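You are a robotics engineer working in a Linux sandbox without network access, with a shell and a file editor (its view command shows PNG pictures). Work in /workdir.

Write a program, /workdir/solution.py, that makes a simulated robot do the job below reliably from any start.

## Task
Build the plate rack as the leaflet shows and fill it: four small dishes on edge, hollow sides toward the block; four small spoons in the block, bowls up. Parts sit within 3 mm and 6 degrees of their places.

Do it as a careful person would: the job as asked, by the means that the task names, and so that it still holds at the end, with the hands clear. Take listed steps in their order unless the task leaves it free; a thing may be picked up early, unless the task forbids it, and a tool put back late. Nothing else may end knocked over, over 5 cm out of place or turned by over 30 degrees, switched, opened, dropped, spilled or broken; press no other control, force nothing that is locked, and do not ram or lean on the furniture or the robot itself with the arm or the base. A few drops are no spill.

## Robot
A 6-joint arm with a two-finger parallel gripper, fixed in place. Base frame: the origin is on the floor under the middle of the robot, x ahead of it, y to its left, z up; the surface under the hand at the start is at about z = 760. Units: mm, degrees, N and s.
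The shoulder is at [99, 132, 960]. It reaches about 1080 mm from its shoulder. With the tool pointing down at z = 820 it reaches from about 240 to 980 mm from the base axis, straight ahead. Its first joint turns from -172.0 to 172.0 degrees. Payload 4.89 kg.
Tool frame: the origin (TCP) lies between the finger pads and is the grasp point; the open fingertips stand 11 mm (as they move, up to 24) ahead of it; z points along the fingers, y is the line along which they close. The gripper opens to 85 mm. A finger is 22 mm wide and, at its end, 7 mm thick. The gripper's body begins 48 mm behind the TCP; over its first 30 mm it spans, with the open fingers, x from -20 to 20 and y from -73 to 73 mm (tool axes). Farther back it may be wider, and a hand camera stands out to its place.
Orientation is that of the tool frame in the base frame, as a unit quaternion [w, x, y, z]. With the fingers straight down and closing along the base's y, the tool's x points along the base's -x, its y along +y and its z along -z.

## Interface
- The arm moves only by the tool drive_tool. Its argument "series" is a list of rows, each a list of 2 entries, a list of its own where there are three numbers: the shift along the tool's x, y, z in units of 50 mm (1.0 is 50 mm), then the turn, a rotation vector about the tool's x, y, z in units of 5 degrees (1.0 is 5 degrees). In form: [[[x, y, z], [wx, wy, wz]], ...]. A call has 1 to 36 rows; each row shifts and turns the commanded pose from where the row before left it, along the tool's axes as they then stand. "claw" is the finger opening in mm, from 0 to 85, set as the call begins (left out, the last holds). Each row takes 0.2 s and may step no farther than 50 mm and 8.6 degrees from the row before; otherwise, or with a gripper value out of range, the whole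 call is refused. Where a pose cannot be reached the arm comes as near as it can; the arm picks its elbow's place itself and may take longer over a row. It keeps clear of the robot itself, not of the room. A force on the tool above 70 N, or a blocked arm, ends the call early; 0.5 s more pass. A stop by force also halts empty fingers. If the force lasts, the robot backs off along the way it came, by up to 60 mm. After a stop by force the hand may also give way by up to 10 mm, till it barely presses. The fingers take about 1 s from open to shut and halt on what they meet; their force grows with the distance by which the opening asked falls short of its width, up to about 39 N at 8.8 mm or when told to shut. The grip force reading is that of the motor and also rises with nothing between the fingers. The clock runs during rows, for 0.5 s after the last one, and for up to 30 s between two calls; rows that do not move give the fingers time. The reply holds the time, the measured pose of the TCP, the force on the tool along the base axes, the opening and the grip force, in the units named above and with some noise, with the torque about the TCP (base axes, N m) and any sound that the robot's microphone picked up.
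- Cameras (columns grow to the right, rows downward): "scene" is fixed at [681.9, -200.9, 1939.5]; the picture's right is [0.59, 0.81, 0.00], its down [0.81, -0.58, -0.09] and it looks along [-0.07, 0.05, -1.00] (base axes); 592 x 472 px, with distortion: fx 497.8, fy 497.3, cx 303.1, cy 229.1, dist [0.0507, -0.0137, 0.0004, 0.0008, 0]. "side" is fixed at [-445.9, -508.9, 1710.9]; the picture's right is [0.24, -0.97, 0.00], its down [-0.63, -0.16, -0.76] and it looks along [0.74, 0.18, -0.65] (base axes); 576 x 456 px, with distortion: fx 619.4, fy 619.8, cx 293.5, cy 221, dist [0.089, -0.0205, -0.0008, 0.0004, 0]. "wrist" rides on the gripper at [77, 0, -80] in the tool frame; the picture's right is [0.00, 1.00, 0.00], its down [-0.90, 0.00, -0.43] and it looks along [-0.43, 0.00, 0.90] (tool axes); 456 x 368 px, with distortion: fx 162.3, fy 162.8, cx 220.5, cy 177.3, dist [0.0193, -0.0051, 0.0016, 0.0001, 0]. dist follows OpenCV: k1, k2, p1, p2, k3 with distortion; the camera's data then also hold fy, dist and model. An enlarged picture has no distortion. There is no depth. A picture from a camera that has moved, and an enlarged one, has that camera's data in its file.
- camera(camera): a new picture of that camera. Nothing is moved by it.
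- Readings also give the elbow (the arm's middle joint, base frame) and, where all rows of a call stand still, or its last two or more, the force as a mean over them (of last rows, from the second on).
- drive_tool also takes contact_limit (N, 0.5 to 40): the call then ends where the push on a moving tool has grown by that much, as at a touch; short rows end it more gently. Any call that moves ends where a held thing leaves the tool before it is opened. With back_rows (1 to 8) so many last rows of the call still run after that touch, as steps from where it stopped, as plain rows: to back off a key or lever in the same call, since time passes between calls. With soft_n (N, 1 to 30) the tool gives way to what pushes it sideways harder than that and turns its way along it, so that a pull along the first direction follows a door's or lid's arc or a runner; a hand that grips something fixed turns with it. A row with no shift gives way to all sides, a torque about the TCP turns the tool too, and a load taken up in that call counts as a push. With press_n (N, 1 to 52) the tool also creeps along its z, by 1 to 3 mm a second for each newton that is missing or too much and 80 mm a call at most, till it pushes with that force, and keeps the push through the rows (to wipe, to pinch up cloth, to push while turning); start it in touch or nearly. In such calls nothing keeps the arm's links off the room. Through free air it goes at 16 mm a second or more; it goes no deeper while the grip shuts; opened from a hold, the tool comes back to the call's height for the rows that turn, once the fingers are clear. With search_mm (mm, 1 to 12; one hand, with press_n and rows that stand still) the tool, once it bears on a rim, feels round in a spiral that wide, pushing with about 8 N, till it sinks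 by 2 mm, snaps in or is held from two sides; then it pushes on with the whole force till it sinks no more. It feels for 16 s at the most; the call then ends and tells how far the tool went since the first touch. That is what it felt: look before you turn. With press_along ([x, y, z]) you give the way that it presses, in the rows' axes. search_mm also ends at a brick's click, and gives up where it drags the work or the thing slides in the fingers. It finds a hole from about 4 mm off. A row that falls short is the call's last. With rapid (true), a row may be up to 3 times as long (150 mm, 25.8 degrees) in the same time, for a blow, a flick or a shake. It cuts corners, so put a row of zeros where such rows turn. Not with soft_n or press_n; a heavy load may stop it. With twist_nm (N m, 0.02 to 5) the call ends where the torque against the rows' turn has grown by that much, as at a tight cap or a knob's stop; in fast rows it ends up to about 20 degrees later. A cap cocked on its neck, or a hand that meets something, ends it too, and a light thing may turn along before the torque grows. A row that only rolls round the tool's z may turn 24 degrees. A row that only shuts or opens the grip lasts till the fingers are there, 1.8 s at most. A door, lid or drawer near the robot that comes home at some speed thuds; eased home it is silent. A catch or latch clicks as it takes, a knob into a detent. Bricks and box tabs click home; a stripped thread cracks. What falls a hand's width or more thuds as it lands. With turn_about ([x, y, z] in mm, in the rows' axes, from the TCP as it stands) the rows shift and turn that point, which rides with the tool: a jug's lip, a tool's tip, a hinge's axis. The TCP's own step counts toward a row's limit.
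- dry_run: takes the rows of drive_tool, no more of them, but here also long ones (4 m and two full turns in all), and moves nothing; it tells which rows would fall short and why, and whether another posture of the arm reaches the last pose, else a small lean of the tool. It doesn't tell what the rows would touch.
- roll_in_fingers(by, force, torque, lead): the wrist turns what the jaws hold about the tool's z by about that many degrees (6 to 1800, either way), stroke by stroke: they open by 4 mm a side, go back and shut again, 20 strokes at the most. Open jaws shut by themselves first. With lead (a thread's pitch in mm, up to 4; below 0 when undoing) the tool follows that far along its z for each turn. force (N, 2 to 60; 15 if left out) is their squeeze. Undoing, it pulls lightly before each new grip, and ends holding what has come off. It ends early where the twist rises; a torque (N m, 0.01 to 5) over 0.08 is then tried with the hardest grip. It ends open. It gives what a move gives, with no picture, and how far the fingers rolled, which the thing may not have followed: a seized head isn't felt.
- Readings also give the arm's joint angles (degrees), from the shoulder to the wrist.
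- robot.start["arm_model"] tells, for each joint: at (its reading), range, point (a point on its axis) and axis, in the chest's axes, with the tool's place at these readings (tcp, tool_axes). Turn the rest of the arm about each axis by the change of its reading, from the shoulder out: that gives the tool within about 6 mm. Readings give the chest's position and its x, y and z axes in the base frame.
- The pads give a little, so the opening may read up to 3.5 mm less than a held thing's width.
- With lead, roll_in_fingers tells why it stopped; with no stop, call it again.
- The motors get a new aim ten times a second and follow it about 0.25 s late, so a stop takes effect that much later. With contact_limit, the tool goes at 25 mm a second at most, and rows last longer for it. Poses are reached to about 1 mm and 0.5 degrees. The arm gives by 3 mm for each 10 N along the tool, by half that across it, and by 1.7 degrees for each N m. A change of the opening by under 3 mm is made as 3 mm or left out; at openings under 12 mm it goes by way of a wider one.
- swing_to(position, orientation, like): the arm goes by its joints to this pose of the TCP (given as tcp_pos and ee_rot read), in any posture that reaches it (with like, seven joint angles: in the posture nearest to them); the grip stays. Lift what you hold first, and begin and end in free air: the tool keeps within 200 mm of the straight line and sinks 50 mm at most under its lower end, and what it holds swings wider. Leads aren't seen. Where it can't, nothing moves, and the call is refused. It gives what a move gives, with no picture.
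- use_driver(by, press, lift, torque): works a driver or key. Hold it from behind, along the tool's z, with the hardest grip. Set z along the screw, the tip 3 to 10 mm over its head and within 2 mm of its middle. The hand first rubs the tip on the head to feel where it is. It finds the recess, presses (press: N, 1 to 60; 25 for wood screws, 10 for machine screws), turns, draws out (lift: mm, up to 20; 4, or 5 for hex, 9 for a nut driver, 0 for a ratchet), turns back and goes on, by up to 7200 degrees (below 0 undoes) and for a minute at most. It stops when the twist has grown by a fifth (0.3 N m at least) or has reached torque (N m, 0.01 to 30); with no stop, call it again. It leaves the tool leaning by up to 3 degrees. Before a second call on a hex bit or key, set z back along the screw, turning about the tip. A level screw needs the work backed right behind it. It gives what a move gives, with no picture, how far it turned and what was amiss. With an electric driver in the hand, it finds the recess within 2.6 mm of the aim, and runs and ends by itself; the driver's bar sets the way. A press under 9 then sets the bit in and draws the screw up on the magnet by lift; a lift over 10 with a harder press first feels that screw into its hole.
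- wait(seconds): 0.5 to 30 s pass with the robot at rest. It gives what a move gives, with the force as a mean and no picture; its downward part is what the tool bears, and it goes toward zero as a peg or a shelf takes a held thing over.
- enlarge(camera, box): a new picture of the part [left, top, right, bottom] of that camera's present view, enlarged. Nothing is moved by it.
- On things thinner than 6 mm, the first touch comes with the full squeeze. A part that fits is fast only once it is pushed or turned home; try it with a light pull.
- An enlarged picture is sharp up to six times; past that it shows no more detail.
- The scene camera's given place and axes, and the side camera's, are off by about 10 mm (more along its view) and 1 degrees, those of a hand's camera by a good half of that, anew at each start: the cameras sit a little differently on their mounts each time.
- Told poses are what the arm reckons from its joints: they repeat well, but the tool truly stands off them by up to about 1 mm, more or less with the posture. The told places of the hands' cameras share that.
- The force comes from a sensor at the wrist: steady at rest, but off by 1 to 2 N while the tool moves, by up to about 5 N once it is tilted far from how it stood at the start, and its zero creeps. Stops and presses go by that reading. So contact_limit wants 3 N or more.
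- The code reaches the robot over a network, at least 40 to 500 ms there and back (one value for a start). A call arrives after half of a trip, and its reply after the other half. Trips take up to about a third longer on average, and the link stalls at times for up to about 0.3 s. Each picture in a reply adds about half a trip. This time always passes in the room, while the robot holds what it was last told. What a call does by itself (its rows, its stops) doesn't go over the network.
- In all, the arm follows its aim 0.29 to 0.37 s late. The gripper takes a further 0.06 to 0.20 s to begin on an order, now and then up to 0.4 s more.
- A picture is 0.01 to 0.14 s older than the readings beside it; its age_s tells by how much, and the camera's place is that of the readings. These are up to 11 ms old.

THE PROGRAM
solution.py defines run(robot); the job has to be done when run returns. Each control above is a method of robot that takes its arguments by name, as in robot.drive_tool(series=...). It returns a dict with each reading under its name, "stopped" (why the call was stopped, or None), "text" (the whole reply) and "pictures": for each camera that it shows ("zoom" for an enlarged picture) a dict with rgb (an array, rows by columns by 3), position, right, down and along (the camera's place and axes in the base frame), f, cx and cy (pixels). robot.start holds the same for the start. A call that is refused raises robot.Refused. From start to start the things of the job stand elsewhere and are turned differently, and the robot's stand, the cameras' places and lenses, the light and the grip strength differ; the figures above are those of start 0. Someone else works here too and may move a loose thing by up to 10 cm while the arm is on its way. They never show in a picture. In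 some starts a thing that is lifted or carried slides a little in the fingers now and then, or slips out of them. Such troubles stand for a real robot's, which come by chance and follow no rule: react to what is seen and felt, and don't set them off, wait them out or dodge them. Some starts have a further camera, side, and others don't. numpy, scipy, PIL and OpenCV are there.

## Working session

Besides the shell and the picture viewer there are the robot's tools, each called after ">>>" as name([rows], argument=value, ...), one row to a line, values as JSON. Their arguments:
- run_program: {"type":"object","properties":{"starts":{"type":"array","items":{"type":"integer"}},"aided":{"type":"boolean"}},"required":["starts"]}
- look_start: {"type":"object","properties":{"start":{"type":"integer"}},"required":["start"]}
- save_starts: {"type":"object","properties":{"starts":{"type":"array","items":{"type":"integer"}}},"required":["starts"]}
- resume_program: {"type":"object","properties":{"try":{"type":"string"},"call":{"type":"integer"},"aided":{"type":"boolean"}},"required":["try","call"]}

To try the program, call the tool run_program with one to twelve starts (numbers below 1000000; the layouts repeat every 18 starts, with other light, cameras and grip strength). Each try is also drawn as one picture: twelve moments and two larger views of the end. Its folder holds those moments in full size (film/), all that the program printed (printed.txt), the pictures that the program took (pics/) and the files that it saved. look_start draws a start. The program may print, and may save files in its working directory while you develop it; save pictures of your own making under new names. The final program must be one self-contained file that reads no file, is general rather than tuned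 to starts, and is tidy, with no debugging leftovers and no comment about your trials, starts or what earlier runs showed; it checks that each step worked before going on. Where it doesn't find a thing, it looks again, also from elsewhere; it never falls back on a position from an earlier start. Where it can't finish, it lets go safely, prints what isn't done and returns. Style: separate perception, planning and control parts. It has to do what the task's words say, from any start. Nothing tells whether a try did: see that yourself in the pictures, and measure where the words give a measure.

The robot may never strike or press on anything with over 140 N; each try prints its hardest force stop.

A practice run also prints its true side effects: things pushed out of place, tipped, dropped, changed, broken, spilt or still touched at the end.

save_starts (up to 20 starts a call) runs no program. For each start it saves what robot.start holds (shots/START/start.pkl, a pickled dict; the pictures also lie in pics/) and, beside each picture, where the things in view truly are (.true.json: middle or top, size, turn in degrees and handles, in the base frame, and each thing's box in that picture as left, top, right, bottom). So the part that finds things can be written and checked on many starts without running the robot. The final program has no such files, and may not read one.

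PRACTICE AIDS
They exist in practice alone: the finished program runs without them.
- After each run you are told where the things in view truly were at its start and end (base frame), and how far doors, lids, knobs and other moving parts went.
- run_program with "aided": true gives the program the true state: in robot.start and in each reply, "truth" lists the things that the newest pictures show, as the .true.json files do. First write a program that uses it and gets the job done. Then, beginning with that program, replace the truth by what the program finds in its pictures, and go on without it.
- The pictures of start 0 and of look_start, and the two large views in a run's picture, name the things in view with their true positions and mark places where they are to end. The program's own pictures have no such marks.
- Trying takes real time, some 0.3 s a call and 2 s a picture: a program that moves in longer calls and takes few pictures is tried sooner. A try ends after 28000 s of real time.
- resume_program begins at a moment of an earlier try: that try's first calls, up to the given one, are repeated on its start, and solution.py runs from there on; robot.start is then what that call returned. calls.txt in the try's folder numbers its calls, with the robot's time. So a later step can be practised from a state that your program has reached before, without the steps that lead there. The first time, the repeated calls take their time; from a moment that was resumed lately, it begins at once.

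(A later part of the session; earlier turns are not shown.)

```bash
cd /workdir; cat src/30_planning.py
```

```text
# ----------------------------------------------------------------------------------------
# Planning: the arm's postures, what is in its way, routes and grasps
# ----------------------------------------------------------------------------------------


class Posture(NamedTuple):
    angles: np.ndarray      # the first joint, the wrist's pitch and roll, and the last joint
    limbs: np.ndarray       # balls that cover the arm
    spare: float            # the angle that is left to the nearest limit


class Kinematics:
    """The arm with its elbow up, from the model that the robot gives of itself."""

    def __init__(self, start):
        model = start['arm_model']
        chest = pose(np.array(start['chest axes']).T, start['chest position'])
        self.foot, shoulder, _, elbow, forearm, link, wrist = apply(chest, model['point'])
        left = chest[:3, :3] @ model['axis'][1]
        self.shoulder_side, self.elbow_side, self.wrist_side = np.array([shoulder, elbow, wrist]) @ left - self.foot @ left
        self.upper_arm = np.linalg.norm(np.cross(elbow - shoulder, left))
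        self.forearm = np.linalg.norm(np.cross(forearm - elbow, left))
        pointing = chest[:3, :3] @ model['axis'][6]
        self.link = np.linalg.norm(np.cross(wrist - link, pointing))
        self.hand = (apply(chest, model['tcp']) - link) @ pointing
        self.low, self.high = np.delete(np.array(model['range']), 2, 0).T
        self.stand = [Solid(shift(self.foot - 50 * UP), (72, 72, 120), True),
                      Solid(shift(self.foot - [110, 0, 260]), (210, 130, 100))]

    @staticmethod
    def attitude(angles):
        swing, pitch, roll, spin = angles
        return turn(UP, swing) @ turn(EY, -pitch) @ turn(EX, roll) @ TOOL_DOWN @ turn(UP, spin)

    def posture(self, tool):
        """The arm's posture at a pose of the tool, or None if that is out of its range."""
        x, z = tool[:3, 0], tool[:3, 2]
        wrist = tool[:3, 3] - self.hand * z - self.foot
        reach = np.hypot(wrist[0], wrist[1])
        if reach < self.wrist_side + 40:
            return None
        swing = bearing(wrist) - np.degrees(np.arcsin(self.wrist_side / reach))
        ahead, left = heading(swing), heading(swing + 90)
        roll = np.degrees(np.arcsin(np.clip(z @ left, -1, 1)))
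        if abs(roll) > 80:
            return None
        link = unit(np.cross(z, left))
        pitch = bearing([link @ ahead, link[2]])
        spin = bearing([-link @ x, np.cross(link, z) @ x])
        joint = wrist - self.link * link
        span = np.hypot(joint @ ahead, joint[2])
        bend = (span ** 2 - self.upper_arm ** 2 - self.forearm ** 2) / (2 * self.upper_arm * self.forearm)
        if abs(bend) >= 1:
            return None
        bend = np.arccos(bend)
        lean = np.arctan2(joint @ ahead, joint[2]) - np.arctan2(np.sin(bend), self.upper_arm / self.forearm + np.cos(bend))
        joints = np.array([swing, np.degrees(lean), np.degrees(bend), np.degrees(lean + bend) + pitch, 90 + roll, spin])
        spare = min(*joints - self.low, *self.high - joints, joints[2] - 11, 75 - abs(roll))
        if spare < -3:
            return None
        elbow = self.upper_arm * (np.sin(lean) * ahead + np.cos(lean) * UP)
        end = joint - (self.wrist_side - self.elbow_side) * left
        limbs = np.r_[beads(self.shoulder_side * left, elbow + self.shoulder_side * left, 9, 55),
                      beads(elbow + self.elbow_side * left, end, 11, 43),
                      beads(end - 22 * left, joint, 5, 44),
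                      beads(joint - 22 * link, wrist, 4, 44)]
        return Posture(np.array([swing, pitch, roll, spin]), moved_balls(shift(self.foot), limbs), spare)


def gap_between(first, second):
    apart_by = np.linalg.norm(first[:, None, :3] - second[None, :, :3], axis=2)
    return (apart_by - first[:, None, 3] - second[None, :, 3]).min()


class Planner:
    """Judges poses and finds routes among the solids that it is given, for the arm and its load."""

    def __init__(self, kinematics, solids, load=None):
        self.kinematics, self.solids, self.load = kinematics, solids, load

    def clearance(self, tool, extras=None):
        """The least gap that the arm leaves, with further balls that ride with the tool.

        A joint's limit counts like a thing in the way.  The load's gap counts twice, so that it is carried low.
        """
        posture = self.kinematics.posture(tool)
        if posture is None:
            return -np.inf
        limbs = posture.limbs
        hand = moved_balls(tool, PALM if extras is None else np.r_[PALM, extras])
        gaps = [distances(np.r_[limbs[9:], hand], self.solids).min(),
                distances(np.r_[limbs[16:], hand], self.kinematics.stand).min(),
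                gap_between(limbs[:20], hand[3:]),
                gap_between(limbs[:9], np.r_[limbs[24:], hand[:3]]) + 10,
                8 * (posture.spare - 4)]
        if self.load:
            carried = moved_balls(tool @ self.load.pose, self.load.kind.balls)
            gaps += [2 * distances(carried, self.solids + self.kinematics.stand).min(), gap_between(limbs[:20], carried)]
        return min(gaps)

    def lifted(self, tool, height):
        """The pose raised to the height, and drawn in toward the robot as far as its reach demands."""
        raised = shift(0, 0, max(height - tool[2, 3], 0)) @ tool
        for back in range(0, 300, 15) if height > tool[2, 3] else []:
            choice = shift(-back * level(tool[:3, 3] - self.kinematics.foot)) @ raised
            posture = self.kinematics.posture(choice)
            if posture and posture.spare > 7:
                return choice
        return raised

    def path(self, start, goal, height, bulge):
        """Poses that rise to the height, cross while the wrist turns, and sink, with eased corners."""
        ends = [self.kinematics.posture(tool) for tool in (start, goal)]
        a, b = start[:3, 3], goal[:3, 3]
        spin = apart(start, goal)[1] if None in ends else np.abs(ends[1].angles - ends[0].angles)[1:].sum()
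        over_a, over_b = (self.lifted(tool, height)[:3, 3] for tool in (start, goal))
        middle = (over_a + over_b) / 2 + bulge * level(a + b)
        keys = np.c_[[a, over_a, middle, over_b, b], [0, 0, 0.5, 1, 1]]
        steps = np.diff(keys, axis=0)
        times = np.r_[0, np.cumsum(np.maximum(np.linalg.norm(steps[:, :3], axis=1) / 38, steps[:, 3] * spin / 6))]
        marks = np.linspace(0, times[-1], int(np.ceil(times[-1])) + 1)
        keys = np.array([np.interp(marks, times + 1e-9 * np.arange(5), column) for column in keys.T]).T
        keys = ndimage.convolve1d(np.r_[keys, keys[-1:]], [0.25, 0.5, 0.25], axis=0, mode='nearest')
        poses = []
        for *place, share in keys:
            attitude = blend(start, goal, share) if None in ends else \
                self.kinematics.attitude((1 - share) * ends[0].angles + share * ends[1].angles)
            poses.append(pose(attitude[:3, :3], place))
        return poses

    def routes(self, start, goal, extras):
        """Free routes between two poses, the short and roomy ones first."""
        limits = [max(self.clearance(tool, extras), -60) for tool in (start, goal)]
        if limits[1] < -2:
            return
        top = max(start[2, 3], goal[2, 3])
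        shapes = [(-np.inf, 0)] + [(top + rise, bulge) for bulge in (0, -90, 90) for rise in (0, 20, 45, 80, 130, 200, 300)]
        tight = []
        for shape in shapes:
            poses = self.path(start, goal, *shape)
            checked = poses + [blend(a, b, 0.5) for a, b in zip([start] + poses, poses)]
            wanted = np.full(len(checked), 30.0)
            for end, limit in zip((start, goal), limits):
                aside = [np.hypot(*(tool - end)[:2, 3]) + 2 * apart(end, tool)[1] for tool in checked]
                wanted = np.minimum(wanted, limit + np.array(aside) / 4 - 2)
            gaps = np.array([self.clearance(tool, extras) for tool in checked])
            if np.all(gaps >= wanted):
                yield poses
            elif np.all(gaps >= np.minimum(wanted, 10)):
                tight.append((np.min(gaps - wanted), poses))
        for _, poses in sorted(tight, key=lambda entry: -entry[0]):
            yield poses

    def viewpoints(self, mount, target, distance, count, extras):
        """Sets of poses that see the target from so many sides, the nearest and most upright first."""
        slants = [(0, 0)] + [(degrees, way) for degrees in (20, 40) for way in range(0, 360, 45)]
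        wishes = sorted(itertools.product((0, 180, 45, -45, 90, -90, 135, -135), slants),
                        key=lambda wish: min(abs(wish[0]), 190 - abs(wish[0])) + 3 * wish[1][0])
        for further, (spin, (degrees, way)) in itertools.product((0, 80, 170), wishes):
            middle = turn(heading(way), degrees) @ frame([0, 0, 0], -UP, -level(target)) @ turn(UP, spin)
            tools = [view_pose(mount, target, distance + further, middle @ turn(heading(360 * side / count), 14))
                     for side in range(count)]
            if all(self.clearance(tool, extras) > 22 for tool in tools):
                yield tools

    def vantages(self, mount, target, distance, azimuth, extras):
        """Poses that look down on the target at a slant, from about that direction."""
        for slant, aside, spin in itertools.product((45, 35, 25), (0, 12, -12), (0, 180, 60, -60, 120, -120)):
            way = heading(azimuth + aside)
            attitude = turn(np.cross(UP, way), slant) @ frame([0, 0, 0], -UP, -way) @ turn(UP, spin)
            tool = view_pose(mount, target, distance, attitude)
            if self.clearance(tool, extras) > 22:
                yield tool

    def circuit(self, mount, target, distance, extras):
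        """Poses that see the target from all round, with the hand turned in different ways and looking past it."""
        for index, (spin, glance) in enumerate(((-80, 20), (0, -20), (0, 20), (80, 20), (150, -20))):
            upright = frame([0, 0, 0], -UP, -level(target)) @ turn(UP, spin)
            for tilt, aside in itertools.product((25, 12), (0, 40, -40, 80, -80, 120, -120)):
                attitude = turn(heading(bearing(target) + 144 * index + aside), tilt) @ upright
                tool = view_pose(mount, target, distance, attitude) @ turn_at(mount[:3, 3], EX, glance)
                if self.clearance(tool, extras) > 22:
                    yield tool
                    break


def view_pose(mount, target, distance, attitude):
    """The tool's pose that shows the target clear of the fingers, along the attitude's z."""
    axes = (attitude @ turn(EY, 6))[:3, :3]
    return pose(axes, target - distance * attitude[:3, 2] - axes @ mount[:3, 3])


class Bench:
    """What is known of the table: the base with the parts on it, the leaflet, and the loose things."""

    def __init__(self):
        self.table, self.base, self.leaflet = TABLE, None, None
        self.built, self.loose, self.row = [], [], [-350, 350]
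        self.vacated, self.phantoms, self.failed_grasps = [], [], []

    def free_places(self, kind=None):
        return [place for place in PLACES if kind in (None, place.kind) and place not in self.built]

    def next_place(self):
        """The leaflet's order; spoons go in from the robot's side, so the farthest slot comes first."""
        places = self.free_places(self.free_places()[0].kind)
        return max(places, key=lambda place: np.linalg.norm((self.base @ place.pose)[:2, 3]) * (place.kind is SPOON))

    def rack(self):
        return [Thing(BASE, self.base)] + [Thing(place.kind, self.base @ place.pose) for place in self.built]

    def doubts(self, thing):
        """How often a near look showed no such thing there."""
        return sum(map(thing.overlaps, self.phantoms))

    def lacks(self, kind):
        return sum(thing.kind is kind and not self.doubts(thing) for thing in self.loose) < len(self.free_places(kind))

    def known(self):
        return self.rack() + [Thing(LEAFLET, self.leaflet)] + self.loose

    def admit(self, things):
        """Takes up those of the things, which are of one kind, that are likeliest to be real and meant for the rack."""
        for thing in sorted(things, key=lambda thing: thing.lie.least - thing.quality + 0.2 * self.doubts(thing)):
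            aside, behind, _ = apply(inverse(self.leaflet), thing.points.mean(0))
            wanted = sum(other.kind is thing.kind for other in self.loose) <= len(self.free_places(thing.kind))
            if wanted and thing.quality > thing.lie.least and behind < 250 and not thing.clashes(self.known()):
                self.loose.append(thing)
                self.row.append(aside)

    def things(self, *without):
        """The solids of all that stands up from the table."""
        if self.leaflet is None:
            return [Solid(shift(0, 0, self.table), (3000, 3000, LEAFLET_HEIGHT + 10))]
        return self.outskirts() + bulk_of(thing for thing in self.known() if thing not in without)

    def outskirts(self):
        """The table behind the leaflet and beyond the ends of the row of parts counts as cluttered."""
        return [Solid(self.leaflet @ shift(x, y, 0), (500, 500, LEAFLET_HEIGHT))
                for x, y in ((min(self.row) - 650, 470), (max(self.row) + 615, 470), (0, 790))]

    def solids(self, *without):
        boards = Solid(shift(0, 0, self.table + BOARD - 100), (3000, 3000, 100))
        sockets = [SOCKETS._replace(pose=thing.pose @ SOCKETS.pose) for thing in self.vacated if thing.kind is DIVIDER]
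        return [boards] + sockets + self.things(*without)


class Grasp(NamedTuple):
    """The tool's pose on a thing, the thing's pose in the tool once it is lifted, and what speaks against it."""
    tool: np.ndarray
    held: np.ndarray
    opening: float
    cost: float
    slack: float = 3    # how far short of that pose the hand may be stopped
    nips: tuple = ()    # the openings through which strong fingers shut while it begins to rise
    rough: bool = False  # whether it is left to chance how the thing sits in the fingers


def firm_grasp(tool, *details):
    return Grasp(tool, inverse(tool), *details)


def divider_grasps(where):
    """On the top bar, leaning so that the camera sees the legs from the side; one that lies flat is pinched from above."""
    def on_bar(spot, lean, pitch, way, depth):
        return shift(spot) @ turn(EX, lean) @ frame([0, 0, 0], -UP, way) @ turn(EY, pitch) @ shift(0, 0, depth - fingertip(0))

    for side, way in itertools.product((1, -1), (EX, -EX)):
        for pitch in (0, 20, -20):
            yield firm_grasp(on_bar([0, 0, 0], 24 * side, pitch, way, 18), 20, abs(pitch) / 3)
        for x, lean in itertools.product((0, 28, -28), (35, 45, 55, 65, 75)):
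            yield firm_grasp(on_bar([x, 0, 0], lean * side, 0, way, 16), 16, lean / 5 + abs(x) / 7, 9)
        for x, z, lean in itertools.product((0, 28, -28), (0, -CROSSBAR), range(50, 131, 10)):
            tool = on_bar([x, 0, z], lean * side, 0, way, 8)
            slant = angle_between((where @ tool)[:3, 2], -UP)
            if slant < 25:
                yield firm_grasp(tool, 16, (8 if z else 45) + slant / 2 + abs(x) / 7, 6.3)


def divider_rests(bench):
    """Flat on the base's free half, with the top bar jutting out over an edge, where a finger can get under it."""
    return [frame([*bar, WIRE], outward, np.cross(outward, UP)) for bar, outward in (((80, 100), EY), ((80, -100), -EY), ((186, 0), EX))]


def block_rests(bench):
    """Beside the base, away from its free half, and not so far in front of the leaflet that the table may end there."""
    rests = [shift(x, y, BLOCK_HEIGHT - BASE_HEIGHT) for x in (-110, -70, 270) for y in (-140, 140)]
    return [rest for rest in rests if (inverse(bench.leaflet) @ bench.base @ rest)[1, 3] > -255]


def spoon_rests(bench):
    """Where spoons were laid out."""
    return [inverse(bench.base) @ thing.pose for thing in bench.vacated if thing.kind is SPOON]


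def block_grasps(where):
    for pitch, offset, way in itertools.product((0, 20, -20), (0, 25, -25), (EX, -EX)):
        tool = frame([offset, 0, -4], -UP, way) @ turn(EY, pitch)
        yield firm_grasp(tool, 58, abs(pitch) / 4 + abs(offset) / 4)


def dish_grasps(where, opening=16):
    """On the brim, which turns flat to the pads; where the dish lies flat, leaning outward with one finger low under it."""
    for tilt, direction, side in itertools.product((48, 70, 90), range(0, 360, 12), (1, -1)):
        sin, cos, outward = np.sin(np.radians(tilt)), np.cos(np.radians(tilt)), heading(direction)
        along, across = -(sin * outward + cos * UP), cos * outward - sin * UP
        middle, depth = ((RIM + BRIM) * cos + 1.5 * sin) / 2, (90 - tilt) / 10 - BRIM * sin - 0.5
        tool = frame(middle * across + (depth - fingertip(opening)) * along, along, side * np.cross(across, along))
        held = frame([0, -side, fingertip(2) + BRIM + 0.5], -side * EY, -UP)
        slant = angle_between((where @ tool)[:3, 2], -UP)
        if slant < 62:
            cost = abs(tilt - angle_between(where[:3, 2], UP) - 48) / 4 - 20 * (where[2, :3] @ outward)
            yield Grasp(tool, held, opening, cost, 3.5, (7.5, 4.4) if tilt < 60 else ())


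def spoon_grasps(where, opening=19):
    """On the edges of the handle, leaning over the bowl; else a pinch from above, however it is rolled."""
    def on_handle(x, tilt, way):
        along = rotation(EY * tilt) @ -UP
        corner = FINGER_WIDTH / 2 * abs(along[0])
        height = min(1, corner - 5)
        return frame([x, 0, height] - fingertip(opening) * along, along, way), (height - corner - 1.5) / along[2]

    for twin, tilt in itertools.product(SPOON.twins, (50, 55, 45, 60)):
        if abs(where[2, 1]) < 0.4 and (where @ twin)[2, 2] > -0.2:
            tool, slack = on_handle(-19, tilt, UP)
            yield firm_grasp(twin @ tool, opening, abs(tilt - 50) / 2, slack)
    unrolled = turn(EX, np.degrees(np.arctan2(-where[2, 1], where[2, 2])))
    for x, tilt, way in itertools.product((-19, -48, 8), (0, 25, -25), (EX, -EX)):
        tool, slack = on_handle(x, tilt, way)
        cost = 8 + abs(tilt) / 4 + abs(x + 10) / 8
        yield Grasp(unrolled @ tool, inverse(tool), opening, cost, slack + 5 * abs(where[2, 1]), rough=True)


class Handling(NamedTuple):
    """How a kind of part is taken and set down."""
    grasps: Callable
    width: tuple        # the least and greatest opening at which the fingers hold it
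    play: tuple         # how far it may sit off in the fingers: shifts and turns in its own axes
    way_in: tuple       # steps from clear of the rack to just over its seat: along the base, and up
    push: float         # the force with which it may be pushed in
    search: float       # how far round the hand may feel for its seat
    short: float        # how far above its place the hand has to stop
    slack: float        # how much higher still it may be let go
    release: float      # the opening that lets it go
    lift: float = 35    # how far it is raised before it is carried
    tries: tuple = ((0, 0),) * 4    # offsets along and across the base; a wide one only feels how low the part hangs
    rests: Callable = None  # gives poses, in the base's axes, in which it can be laid down to be taken anew


OVER = 4    # how far over the mouth of its seat a part is brought before it is felt down
HANDLING = {
    DIVIDER: Handling(divider_grasps, (4, 6.7), play=(2, 0.4, 1, 2, 1, 0.2), way_in=((0, 32), (0, HOLE_DEPTH + OVER)),
                      push=8, search=2.5, short=-3, slack=6, release=14, rests=divider_rests,
                      tries=((0, 0), (9, 0), (0, 0), (0, 0), (0, 0))),
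    BLOCK: Handling(block_grasps, (37.5, 42), play=(2, 0.3, 2, 0.3, 2, 0.2), way_in=((0, 30), (0, DOWEL_HEIGHT + OVER)),
                    push=8, search=2.5, short=-3, slack=4.5, release=60, rests=block_rests),
    DISH: Handling(dish_grasps, (1.2, 3.5), play=(0, 0, 0.3, 0.5, 0.5, 2),
                   way_in=((-6.7, 135), (-6.7, 106.5), (3.8, 106), (3.3, 14), (0, 12)),
                   push=8, search=0, short=-4, slack=16, release=12.5, lift=95),
    SPOON: Handling(spoon_grasps, (8.5, 12.5), play=(2, 0.3, 0.3, 0.5, 2, 0.5), way_in=((0, 70), (0, SLOT_DEPTH + OVER)),
                    push=4, search=0, short=4, slack=6, release=19, rests=spoon_rests,
                    tries=((0, 0), (-1, 0), (1, 0), (0, -1.5), (0, 1.5), (-1.8, 0), (1.8, 0), (0, -3), (0, 3)))}


class Plan(NamedTuple):
    """A grasp, the motions that raise the thing, and the pose on the base to which it goes: its place, or else a rest."""
    merit: float
    grasp: Grasp
    way_up: list
    goal: np.ndarray
    direct: bool


def way_up(kind, where, direct):
    """A lying divider would turn in the fingers, so on the way to its place it is first tipped up on its legs."""
    slant, motions = angle_between(where[:3, 2], UP), [np.eye(4)]
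    if kind is DIVIDER and direct and slant > 30:
        motions = [shift(0, 0, 3) @ turn_at(apply(where, -LEG * UP), np.cross(where[:3, 2], UP), degrees)
                   for degrees in np.linspace(0, slant - 25, 6)[1:]]
    return motions + [shift(0, 0, 25) @ motions[-1]]


class GraspPlanner:
    """Finds the ways to take one loose thing, as if some others were gone."""

    def __init__(self, kinematics, bench, thing, *gone):
        self.kinematics, self.bench, self.thing, self.kind = kinematics, bench, thing, thing.kind
        self.planner, self.others = Planner(kinematics, bench.solids(thing, *gone)), bench.things(thing, *gone)

    def room_to_take(self, where, grasp, motions):
        tool, clearance = where @ grasp.tool, self.planner.clearance
        shallow = tool @ shift(0, 0, -grasp.slack)
        if apply(shallow, finger_corners(grasp.opening))[:, 2].min() < min(self.bench.table + BOARD, self.kind.lowest(where)) - 1:
            return -np.inf
        jaws = np.r_[fingers(grasp.opening), fingers(grasp.opening) * [1, 0, 1, 1]]
        return min(clearance(tool) + 8, clearance(tool @ shift(0, 0, -40)), clearance(shift(0, 0, 105) @ motions[-1] @ tool),
                   *(clearance(motion @ tool) + 8 for motion in motions[2:-1:2]),
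                   2 * distances(moved_balls(shallow, jaws), self.others).min() + 16)

    def room_to_set(self, tool, grasp):
        clearance = self.planner.clearance
        return min(clearance(shift(0, 0, 20) @ tool, fingers(grasp.opening)) + 10, clearance(tool) + 8,
                   clearance(tool @ shift(0, 0, -30)) + 25, clearance(shift(0, 0, 130) @ tool))

    def between(self, where, goals, direct):
        """The plans that bring the thing from a pose to one of the goals, the best first; each goal comes with its cost."""
        plans, motions = [], way_up(self.kind, where, direct)
        for grasp in HANDLING[self.kind].grasps(where) if goals else []:
            if direct and grasp.rough:
                continue
            taking, room = where @ grasp.tool, self.room_to_take(where, grasp, motions)
            failures = sum(np.max(apart(taking, tool) / np.array([25, 8])) < 1 for tool in self.bench.failed_grasps)
            for (cost, goal), twin in itertools.product(goals if room > 4 else [], self.kind.twins):
                setting = self.bench.base @ goal @ twin @ inverse(grasp.held)
                least = min(room, self.room_to_set(setting, grasp), 28)
                if least > 4:
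                    first, last = (self.kinematics.posture(tool).angles[1:] for tool in (taking, setting))
                    effort = np.abs(last - first).sum() / 50 + (abs(first[2]) + abs(last[2])) / 100
                    plans.append(Plan(least - effort - cost - grasp.cost - 12 * failures, grasp, motions, goal @ twin, direct))
        return sorted(plans, key=lambda plan: -plan.merit)

    def gap(self, goal, solids):
        return distances(moved_balls(self.bench.base @ goal, self.kind.balls), solids).min()

    def free_rests(self):
        rests = HANDLING[self.kind].rests
        return [rest for rest in (rests(self.bench) if rests else []) if self.gap(shift(0, 0, 5) @ rest, self.others) > 3]

    def plans(self, place):
        """The plans for a place; a thing that no good grasp takes there goes to a rest from which one does."""
        base, loose = self.bench.base, bulk_of(thing for thing in self.bench.loose if thing is not self.thing)
        goals, rests = [(0, place.pose)] if self.gap(place.pose, loose) > 0 else [], self.free_rests()
        plans = self.between(self.thing.pose, goals, True)
        rested = any(apart(base @ rest, self.thing.pose)[0] < 12 for rest in rests)
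        if plans and plans[0].merit > (-25 if rested else -5):
            return plans
        onward = [(15 - plan.merit, rest) for rest in rests for plan in self.between(base @ rest, goals, True)[:1]]
        plans += self.between(self.thing.pose, sorted(onward, key=lambda entry: entry[0])[:4], False)
        return sorted(plans, key=lambda plan: -plan.merit)

    def asides(self):
        """The plans that only get the thing out of the way."""
        return self.between(self.thing.pose, [(0, rest) for rest in self.free_rests()], False)
```

```bash
cd /workdir; cat src/40_control.py src/50_scout.py
```

```text
# ----------------------------------------------------------------------------------------
# Control: the arm and its camera
# ----------------------------------------------------------------------------------------


class Mishap(Exception):
    """A step did not go as it should."""


class Arm:
    """Moves the tool and keeps track of the pose that it was last told to take."""

    def __init__(self, robot):
        self.robot, self.reading = robot, robot.start
        self.aim = self.tool

    @property
    def tool(self):
        w, x, y, z = self.reading['ee_rot']
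        return pose(Rotation.from_quat([x, y, z, w]).as_matrix(), self.reading['tcp_pos'])

    @property
    def opening(self):
        return self.reading['width']

    def rows(self, poses):
        steps = [inverse(a) @ b for a, b in zip([self.aim] + poses, poses)]
        return [[(step[:3, 3] / 50).tolist(), (rotation_vector(step) / 5).tolist()] for step in steps]

    def can_follow(self, poses):
        every = len(poses) // 36 + 1
        return 'would fall short' not in self.robot.dry_run(series=self.rows(poses[::-every][::-1]))

    def follow(self, poses, **options):
        """Goes through the poses; tells whether nothing stopped the arm."""
        while poses:
            batch, poses = poses[:36], poses[36:]
            try:
                self.reading = self.robot.drive_tool(series=self.rows(batch), **options)
            except self.robot.Refused as refusal:
                raise Mishap(f'a move was refused: {refusal}') from refusal
            if self.reading['stopped']:
                self.aim = self.tool
                return False
            self.aim = batch[-1]
        return True

    def travel(self, poses, step=48, **options):
        """A long move through free air that has to arrive."""
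        for _ in range(3):
            rows = lines([self.aim] + poses, step, 8)
            if not self.follow(rows + rows[-1:], **options):
                raise Mishap(f'the arm was stopped: {self.reading["stopped"]}')
            distance, angle = apart(self.tool, poses[-1])
            if distance < 4 and angle < 2:
                self.aim = blend(self.aim, self.tool, 0.4)
                return
            self.aim, poses = self.tool, poses[-1:]
        raise Mishap('the arm fell short')

    def move(self, goal, step=20, **options):
        return self.follow(line(self.aim, goal, step, step / 4), **options)

    def creep(self, goal, near=1.5, push=8):
        """Feels its way toward the goal; tells whether it came that near to it."""
        for force in (4, push):
            arrived = self.move(goal, 3, contact_limit=force)
            if arrived or apart(self.tool, goal)[0] < near:
                break
        self.rest()
        return apart(self.tool, goal)[0] < near + arrived

    def search(self, width, push):
        """Pushes down and feels round in a spiral until the load sinks."""
        self.follow([self.aim] * 2, press_n=push, search_mm=width, press_along=(-self.aim[2, :3]).tolist())
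        self.aim = self.tool
        self.rest()

    def settle(self, goal, points, tolerance=0.5):
        """Corrects the pose until these points of the tool are where the goal has them."""
        for _ in range(5):
            if np.linalg.norm(apply(goal, points) - apply(self.tool, points), axis=1).max() < tolerance:
                break
            self.aim = blend(self.aim, self.tool, 0.5)
            self.move(goal, 8)

    def grip(self, opening):
        self.follow([self.aim], claw=opening)
        self.rest()

    def rest(self):
        self.follow([self.aim])


def told_eye(picture):
    return frame(picture['position'], picture['along'], picture['right'])


class Camera:
    """The camera on the hand, and where on the hand it is believed to sit."""

    def __init__(self, arm):
        self.arm, self.mount, self.offsets = arm, HAND_CAMERA, []
        self.whole = arm.robot.start['pictures'].get('wrist') or arm.robot.camera(camera='wrist')['pictures']['wrist']

    def look(self, points=None):
        """A new picture with the arm at rest, enlarged to the points if some are given."""
        self.arm.rest()
        tool = self.arm.tool
        whole = View(self.whole, tool @ self.mount)
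        pixels = whole.project(points) if points is not None else np.array([[0, 0], whole.size])
        low = np.clip(pixels.min(0) - 3, 0, whole.size - 40)
        high = np.clip(pixels.max(0) + 3, low + 40, whole.size)
        picture = self.arm.robot.enlarge(camera='wrist', box=[*map(float, low), *map(float, high)])['pictures']['zoom']
        exact = told_eye(picture) @ inverse(HAND_CAMERA)
        self.offsets.append(tool[:3, 3] - exact[:3, 3])
        exact = shift(np.mean(self.offsets[-12:], axis=0)) @ exact
        return View(picture, exact @ self.mount, exact, self.arm.opening)


class Pilot:
    """Takes the tool along free routes, with its load: a thing whose pose is given in the tool's axes."""

    def __init__(self, arm, bench):
        self.arm, self.bench, self.load = arm, bench, None
        self.kinematics = Kinematics(arm.robot.start)

    @property
    def planner(self):
        return Planner(self.kinematics, self.bench.solids(), self.load)

    def extras(self, opening=None):
        """The balls that cover the fingers, as they are and at another opening."""
        return np.concatenate([fingers(width) for width in (self.arm.opening, opening) if width is not None])

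    def go(self, goal, opening=None):
        """Tells whether there was a route to the goal."""
        options = {'step': 20} if self.load else {} if opening is None else {'claw': opening}
        for poses in itertools.islice(self.planner.routes(self.arm.aim, goal, self.extras(opening)), 4):
            if self.arm.can_follow(poses):
                self.arm.travel(poses, **options)
                return True
        return False

    def withdraw(self, goal):
        """Goes straight toward the goal for as long as the arm itself has room."""
        clearance = Planner(self.kinematics, self.bench.solids()).clearance
        self.arm.follow(list(itertools.takewhile(lambda tool: clearance(tool) > -25, line(self.arm.aim, goal, 9, 2))))

    def rise(self):
        self.withdraw(self.planner.lifted(self.arm.aim, min(self.bench.table + 300, self.arm.aim[2, 3] + 130)))


# ----------------------------------------------------------------------------------------
# The job: looking round
# ----------------------------------------------------------------------------------------


class Scout:
    """Takes the camera round the table and keeps the bench up to date."""

    def __init__(self, pilot):
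        self.pilot, self.arm, self.bench, self.camera = pilot, pilot.arm, pilot.bench, Camera(pilot.arm)

    def begin(self):
        rise = max(self.bench.table + 400 - self.arm.aim[2, 3], 1)
        self.arm.travel([shift(0, 0, rise) @ self.arm.aim], claw=85)
        self.seek_base()
        self.calibrate(470)
        self.survey()
        self.calibrate(230)

    def overlook(self, spot, half):
        """A picture from high above of the square round a spot, or None if the arm can't get there."""
        for lean in (0.15, 0.35, 0.55, 0.75):
            attitude = frame(spot, lean * level(spot) - UP, -level(spot))
            tool = view_pose(self.camera.mount, spot, 480 * np.hypot(1, lean), attitude)
            if self.pilot.planner.clearance(tool) > 22 and self.pilot.go(tool, 85):
                return self.camera.look(apply(frame(spot, UP, level(spot)), corners([-half, half], [-half, half], [0])))
        return None

    def seek_base(self):
        """Looks where the overhead camera suggests the base, then all round."""
        picture = self.arm.robot.camera(camera='scene')['pictures']['scene']
        view, top = View(picture, told_eye(picture)), shift(0, 0, self.bench.table + BASE_HEIGHT)
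        hints = Survey([view], view.on_plane(view.centre, top)[0], 650).candidates(BASE.outline, top, range(0, 180, 3), 2)
        ring = [apply(top, radius * heading(degrees)) for radius in (550, 800) for degrees in range(-90, 91, 30)]
        for spot in [hint[:3, 3] for _, hint in hints] + ring:
            view = self.overlook(spot, 240)
            sighting = view and sight_base(view, spot)
            if sighting:
                self.bench.base = sighting.pose
                return
        raise Mishap('the base was not found')

    def calibrate(self, distance):
        """Measures the camera's mount and the base's pose together, on the base's holes."""
        bench = self.bench
        for _ in range(4):
            sightings, target = [], apply(bench.base, 0.7 * HOLES.mean(0))
            for tool in self.pilot.planner.circuit(self.camera.mount, target, distance, self.pilot.extras()):
                if self.pilot.go(tool):
                    sighting = sight_base(self.camera.look(BASE.hull(bench.base, distance / 10)), bench.base[:3, 3])
                    if sighting:
                        bench.base = sighting.pose
                        sightings.append(sighting)
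            if len(sightings) < 4:
                self.seek_base()
                continue
            mount, base, error = calibrate(sightings, bench.base)
            if error < distance / 130:
                self.camera.mount, bench.base, bench.table = mount, base, base[2, 3] - BASE_HEIGHT
                return
        raise Mishap('the hand camera could not be measured')

    def sweep(self, further, count):
        """Pictures along an arc round the robot that runs so much further out than the base."""
        middle = self.bench.base[:3, 3]
        radius = np.hypot(*middle[:2]) + further
        angles = bearing(middle) + np.degrees(170 / radius) * np.arange(-count, count + 1)
        if bearing(self.arm.aim[:3, 3]) > bearing(middle):
            angles = angles[::-1]
        views = [self.overlook(radius * heading(degrees) + middle[2] * UP, 230) for degrees in angles]
        return [view for view in views if view]

    def survey(self, upset=None, spot=None):
        """Finds the leaflet and the loose parts, of which one kind may have fallen near a spot; looks on while some are lacking."""
        bench, views = self.bench, self.sweep(0, 3)
        for further, radius in ((260, 370), (-130, 720), (400, 720)):
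            views += self.sweep(further, 3)
            if bench.leaflet is None:
                found = find(Survey(views, bench.base[:3, 3], 400), LEAFLET, LAID_OUT[LEAFLET], bench.table, 5)
                bench.leaflet = found[0].pose if found else None
            if bench.leaflet is not None:
                self.take_stock(Survey(views, bench.base[:3, 3], 720), upset and Survey(views, spot, radius, upset is SPOON), upset)
                if not any(map(bench.lacks, HANDLING)):
                    return
        if bench.leaflet is None:
            raise Mishap('the leaflet was not found')

    def take_stock(self, survey, around_spot, upset):
        """Lists the loose things.  Those that have stayed come first, then the plainest kinds; they rule out others in their room."""
        bench = self.bench
        known, bench.loose = [thing for thing in bench.loose if thing.quality == SURE or not bench.doubts(thing)], []
        bench.admit([thing if thing.quality == SURE else examine(survey.views, thing.kind, thing.lie, thing.pose) for thing in known])
        for kind in (BLOCK, DISH, SPOON, DIVIDER):
            if kind is upset or bench.lacks(kind):
                found = find(survey, kind, LAID_OUT[kind], bench.table, 16, bench.known())
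                if upset:
                    found += find(around_spot if kind is upset else survey, kind, FALLEN[kind], bench.table, 12, bench.known())
                bench.admit(found)

    def find_base(self):
        """Measures the base anew, with whatever is on it."""
        bench = self.bench
        tops = [moved_outline(place.pose, BLOCK.outline) for place in bench.built if place.kind is BLOCK]
        rack = Kind('rack', np.concatenate([BASE.outline] + tops), [])
        lie = LAID_OUT[BASE]._replace(turns=range(0, 360, 3), least=0.35)
        found = find(Survey(self.sweep(0, 1), bench.base[:3, 3], 400), rack, lie, bench.table, 5)
        if not found:
            raise Mishap('the base was not found again')
        bench.base = min((found[0].pose @ twin for twin in BASE.twins), key=lambda where: apart(where, bench.base)[1])
        first, second = (fit_rack([view], bench.base, bench.built).pose for view in self.views_of(BASE.hull(bench.base, 10), 330))
        bench.base = blend(first, second, 0.5)

    def views_of(self, points, distance, count=2, opening=None):
        """Near pictures of the points, from so many sides."""
        choices = self.pilot.planner.viewpoints(self.camera.mount, points.mean(0), distance, count, self.pilot.extras(opening))
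        for tools in itertools.islice(choices, 8):
            first = np.argmin([apart(tool, self.arm.aim)[0] for tool in tools])
            views = [self.camera.look(points) for tool in tools[first:] + tools[:first] if self.pilot.go(tool, opening)]
            if len(views) == count:
                return views
        raise Mishap('no way was found to a near view')

    def inspect(self, thing):
        """Measures a loose thing from near by; tells whether it is there."""
        result = measure(self.views_of(thing.kind.hull(thing.pose, 12), 220, 4 if thing.fallen or thing.kind is DIVIDER else 2, 20), thing)
        if result.quality < thing.lie.least * (0.6 if thing.quality == SURE else 0.85):
            self.bench.loose.remove(thing)
            self.bench.phantoms.append(thing)
            return False
        thing.pose = result.pose
        self.bench.loose = [other for other in self.bench.loose if other is thing or not thing.overlaps(other)]
        return True

    def confirm(self, thing):
        """Checks from where the hand is that the thing has stayed in its place."""
        view = self.camera.look(thing.kind.hull(thing.pose, 8))
        if fit([view], thing.kind.outline, thing.pose, (1, 1, 1, 0.5, 0.5, 0.5), (4, 2), 0.7).quality < 0.3:
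            self.bench.phantoms.append(thing)
            raise Mishap('it is no longer where it was seen')

    def follow_base(self, least=0.0):
        """Keeps up with the base, which slides easily; shifts below 'least' are put down to the view."""
        bench = self.bench
        result = fit_rack([self.camera.look(BASE.hull(bench.base, 10))], bench.base, bench.built)
        moved = np.abs(BASE.hull(result.pose) - BASE.hull(bench.base)).max()
        if result.quality < (0.48 if moved > 2 else 0.3):
            raise Mishap('the base has moved')
        if moved > least:
            bench.base = result.pose

    def sight_slots(self):
        """The base's pose as the block's slots show it from here."""
        base, seat = self.bench.base, STEPS[1][0].pose
        view = self.camera.look(BLOCK.hull(base @ seat, 10))
        result = fit([view], moved_outline(seat, BLOCK.outline), base, (2, 2, 0, 0, 0, 1), about=base @ seat)
        if result.quality < 0.35:
            raise Mishap('the base has moved')
        return result.pose

    def view_load(self):
        load = self.pilot.load
        if load.kind is not SPOON:
            return self.camera.look(load.kind.hull(self.arm.tool @ load.pose, 25))
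        view = self.camera.look(apply(self.arm.tool @ load.pose, corners([-85, 45], [-10, 10], [-8, 8])))
        view.opening = None
        return view

    def measure_load(self):
        """Measures how the load sits in the fingers; tells whether it is seen there."""
        load, view = self.pilot.load, self.view_load()
        result = fit_held(view, load.kind, view.tool @ load.pose, HANDLING[load.kind].play)
        if result.quality > 0.3:
            load.pose, load.quality = inverse(view.tool) @ result.pose, result.quality
        return result.quality > 0.3

    def check_load(self):
        if not self.measure_load():
            raise Mishap(f'the {self.pilot.load.kind.name} is not seen in the fingers')

    def load_stays(self, place):
        """Tells whether the load, sunk into its place, still sits in the fingers as it did."""
        if place.kind is DISH:
            return True
        load, view = self.pilot.load, self.view_load()
        where = view.tool @ load.pose
        rows = above(self.bench.base[2, 3] + place.sunk, where, held_outline(load.kind, apply(inverse(where), view.eye[:3, 3])))
        return fit([view], rows, where, (2, 1, 1, 2, 2, 1), (5, 2), 0.7).quality > 0.7 * min(load.quality, 0.65)

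    def view_from(self, azimuth, points):
        """A slanting picture of the points, or None if the arm can't get there."""
        tools = self.pilot.planner.vantages(self.camera.mount, points.mean(0), 290, azimuth, self.pilot.extras())
        return self.camera.look(points) if any(map(self.pilot.go, itertools.islice(tools, 6))) else None

    def review(self, kind):
        """Looks at the rack from two sides, and from others while a part is missed.

        The places for that kind which are no longer filled become free; what has fallen into free ones is returned.
        """
        bench, places = self.bench, [place for place in PLACES if place.kind is kind]
        points = np.concatenate([kind.hull(bench.base @ place.pose, 15) for place in places])
        front = bearing(bench.base[:3, 1] * np.sign(apply(inverse(bench.base), self.pilot.kinematics.foot)[1]))
        seen, looked = {}, False
        for asides in ((45, -45), (75, -20), (20, -75)):
            views = [view for view in (self.view_from(front + aside, points) for aside in asides) if view]
            for place in places if views else []:
                result, looked = fit_standing(views, place, bench.base), True
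                if result.quality > STANDING[kind]:
                    seen.setdefault(place, result.pose)
            if looked and all(place in seen for place in places if place in bench.built):
                break
        if not looked:
            raise Mishap('no way was found to a view of the rack')
        bench.built = [place for place in bench.built if place in seen or place.kind is not kind]
        return [Thing(kind, where, FALLEN[kind], SURE) for place, where in seen.items() if place not in bench.built]
```

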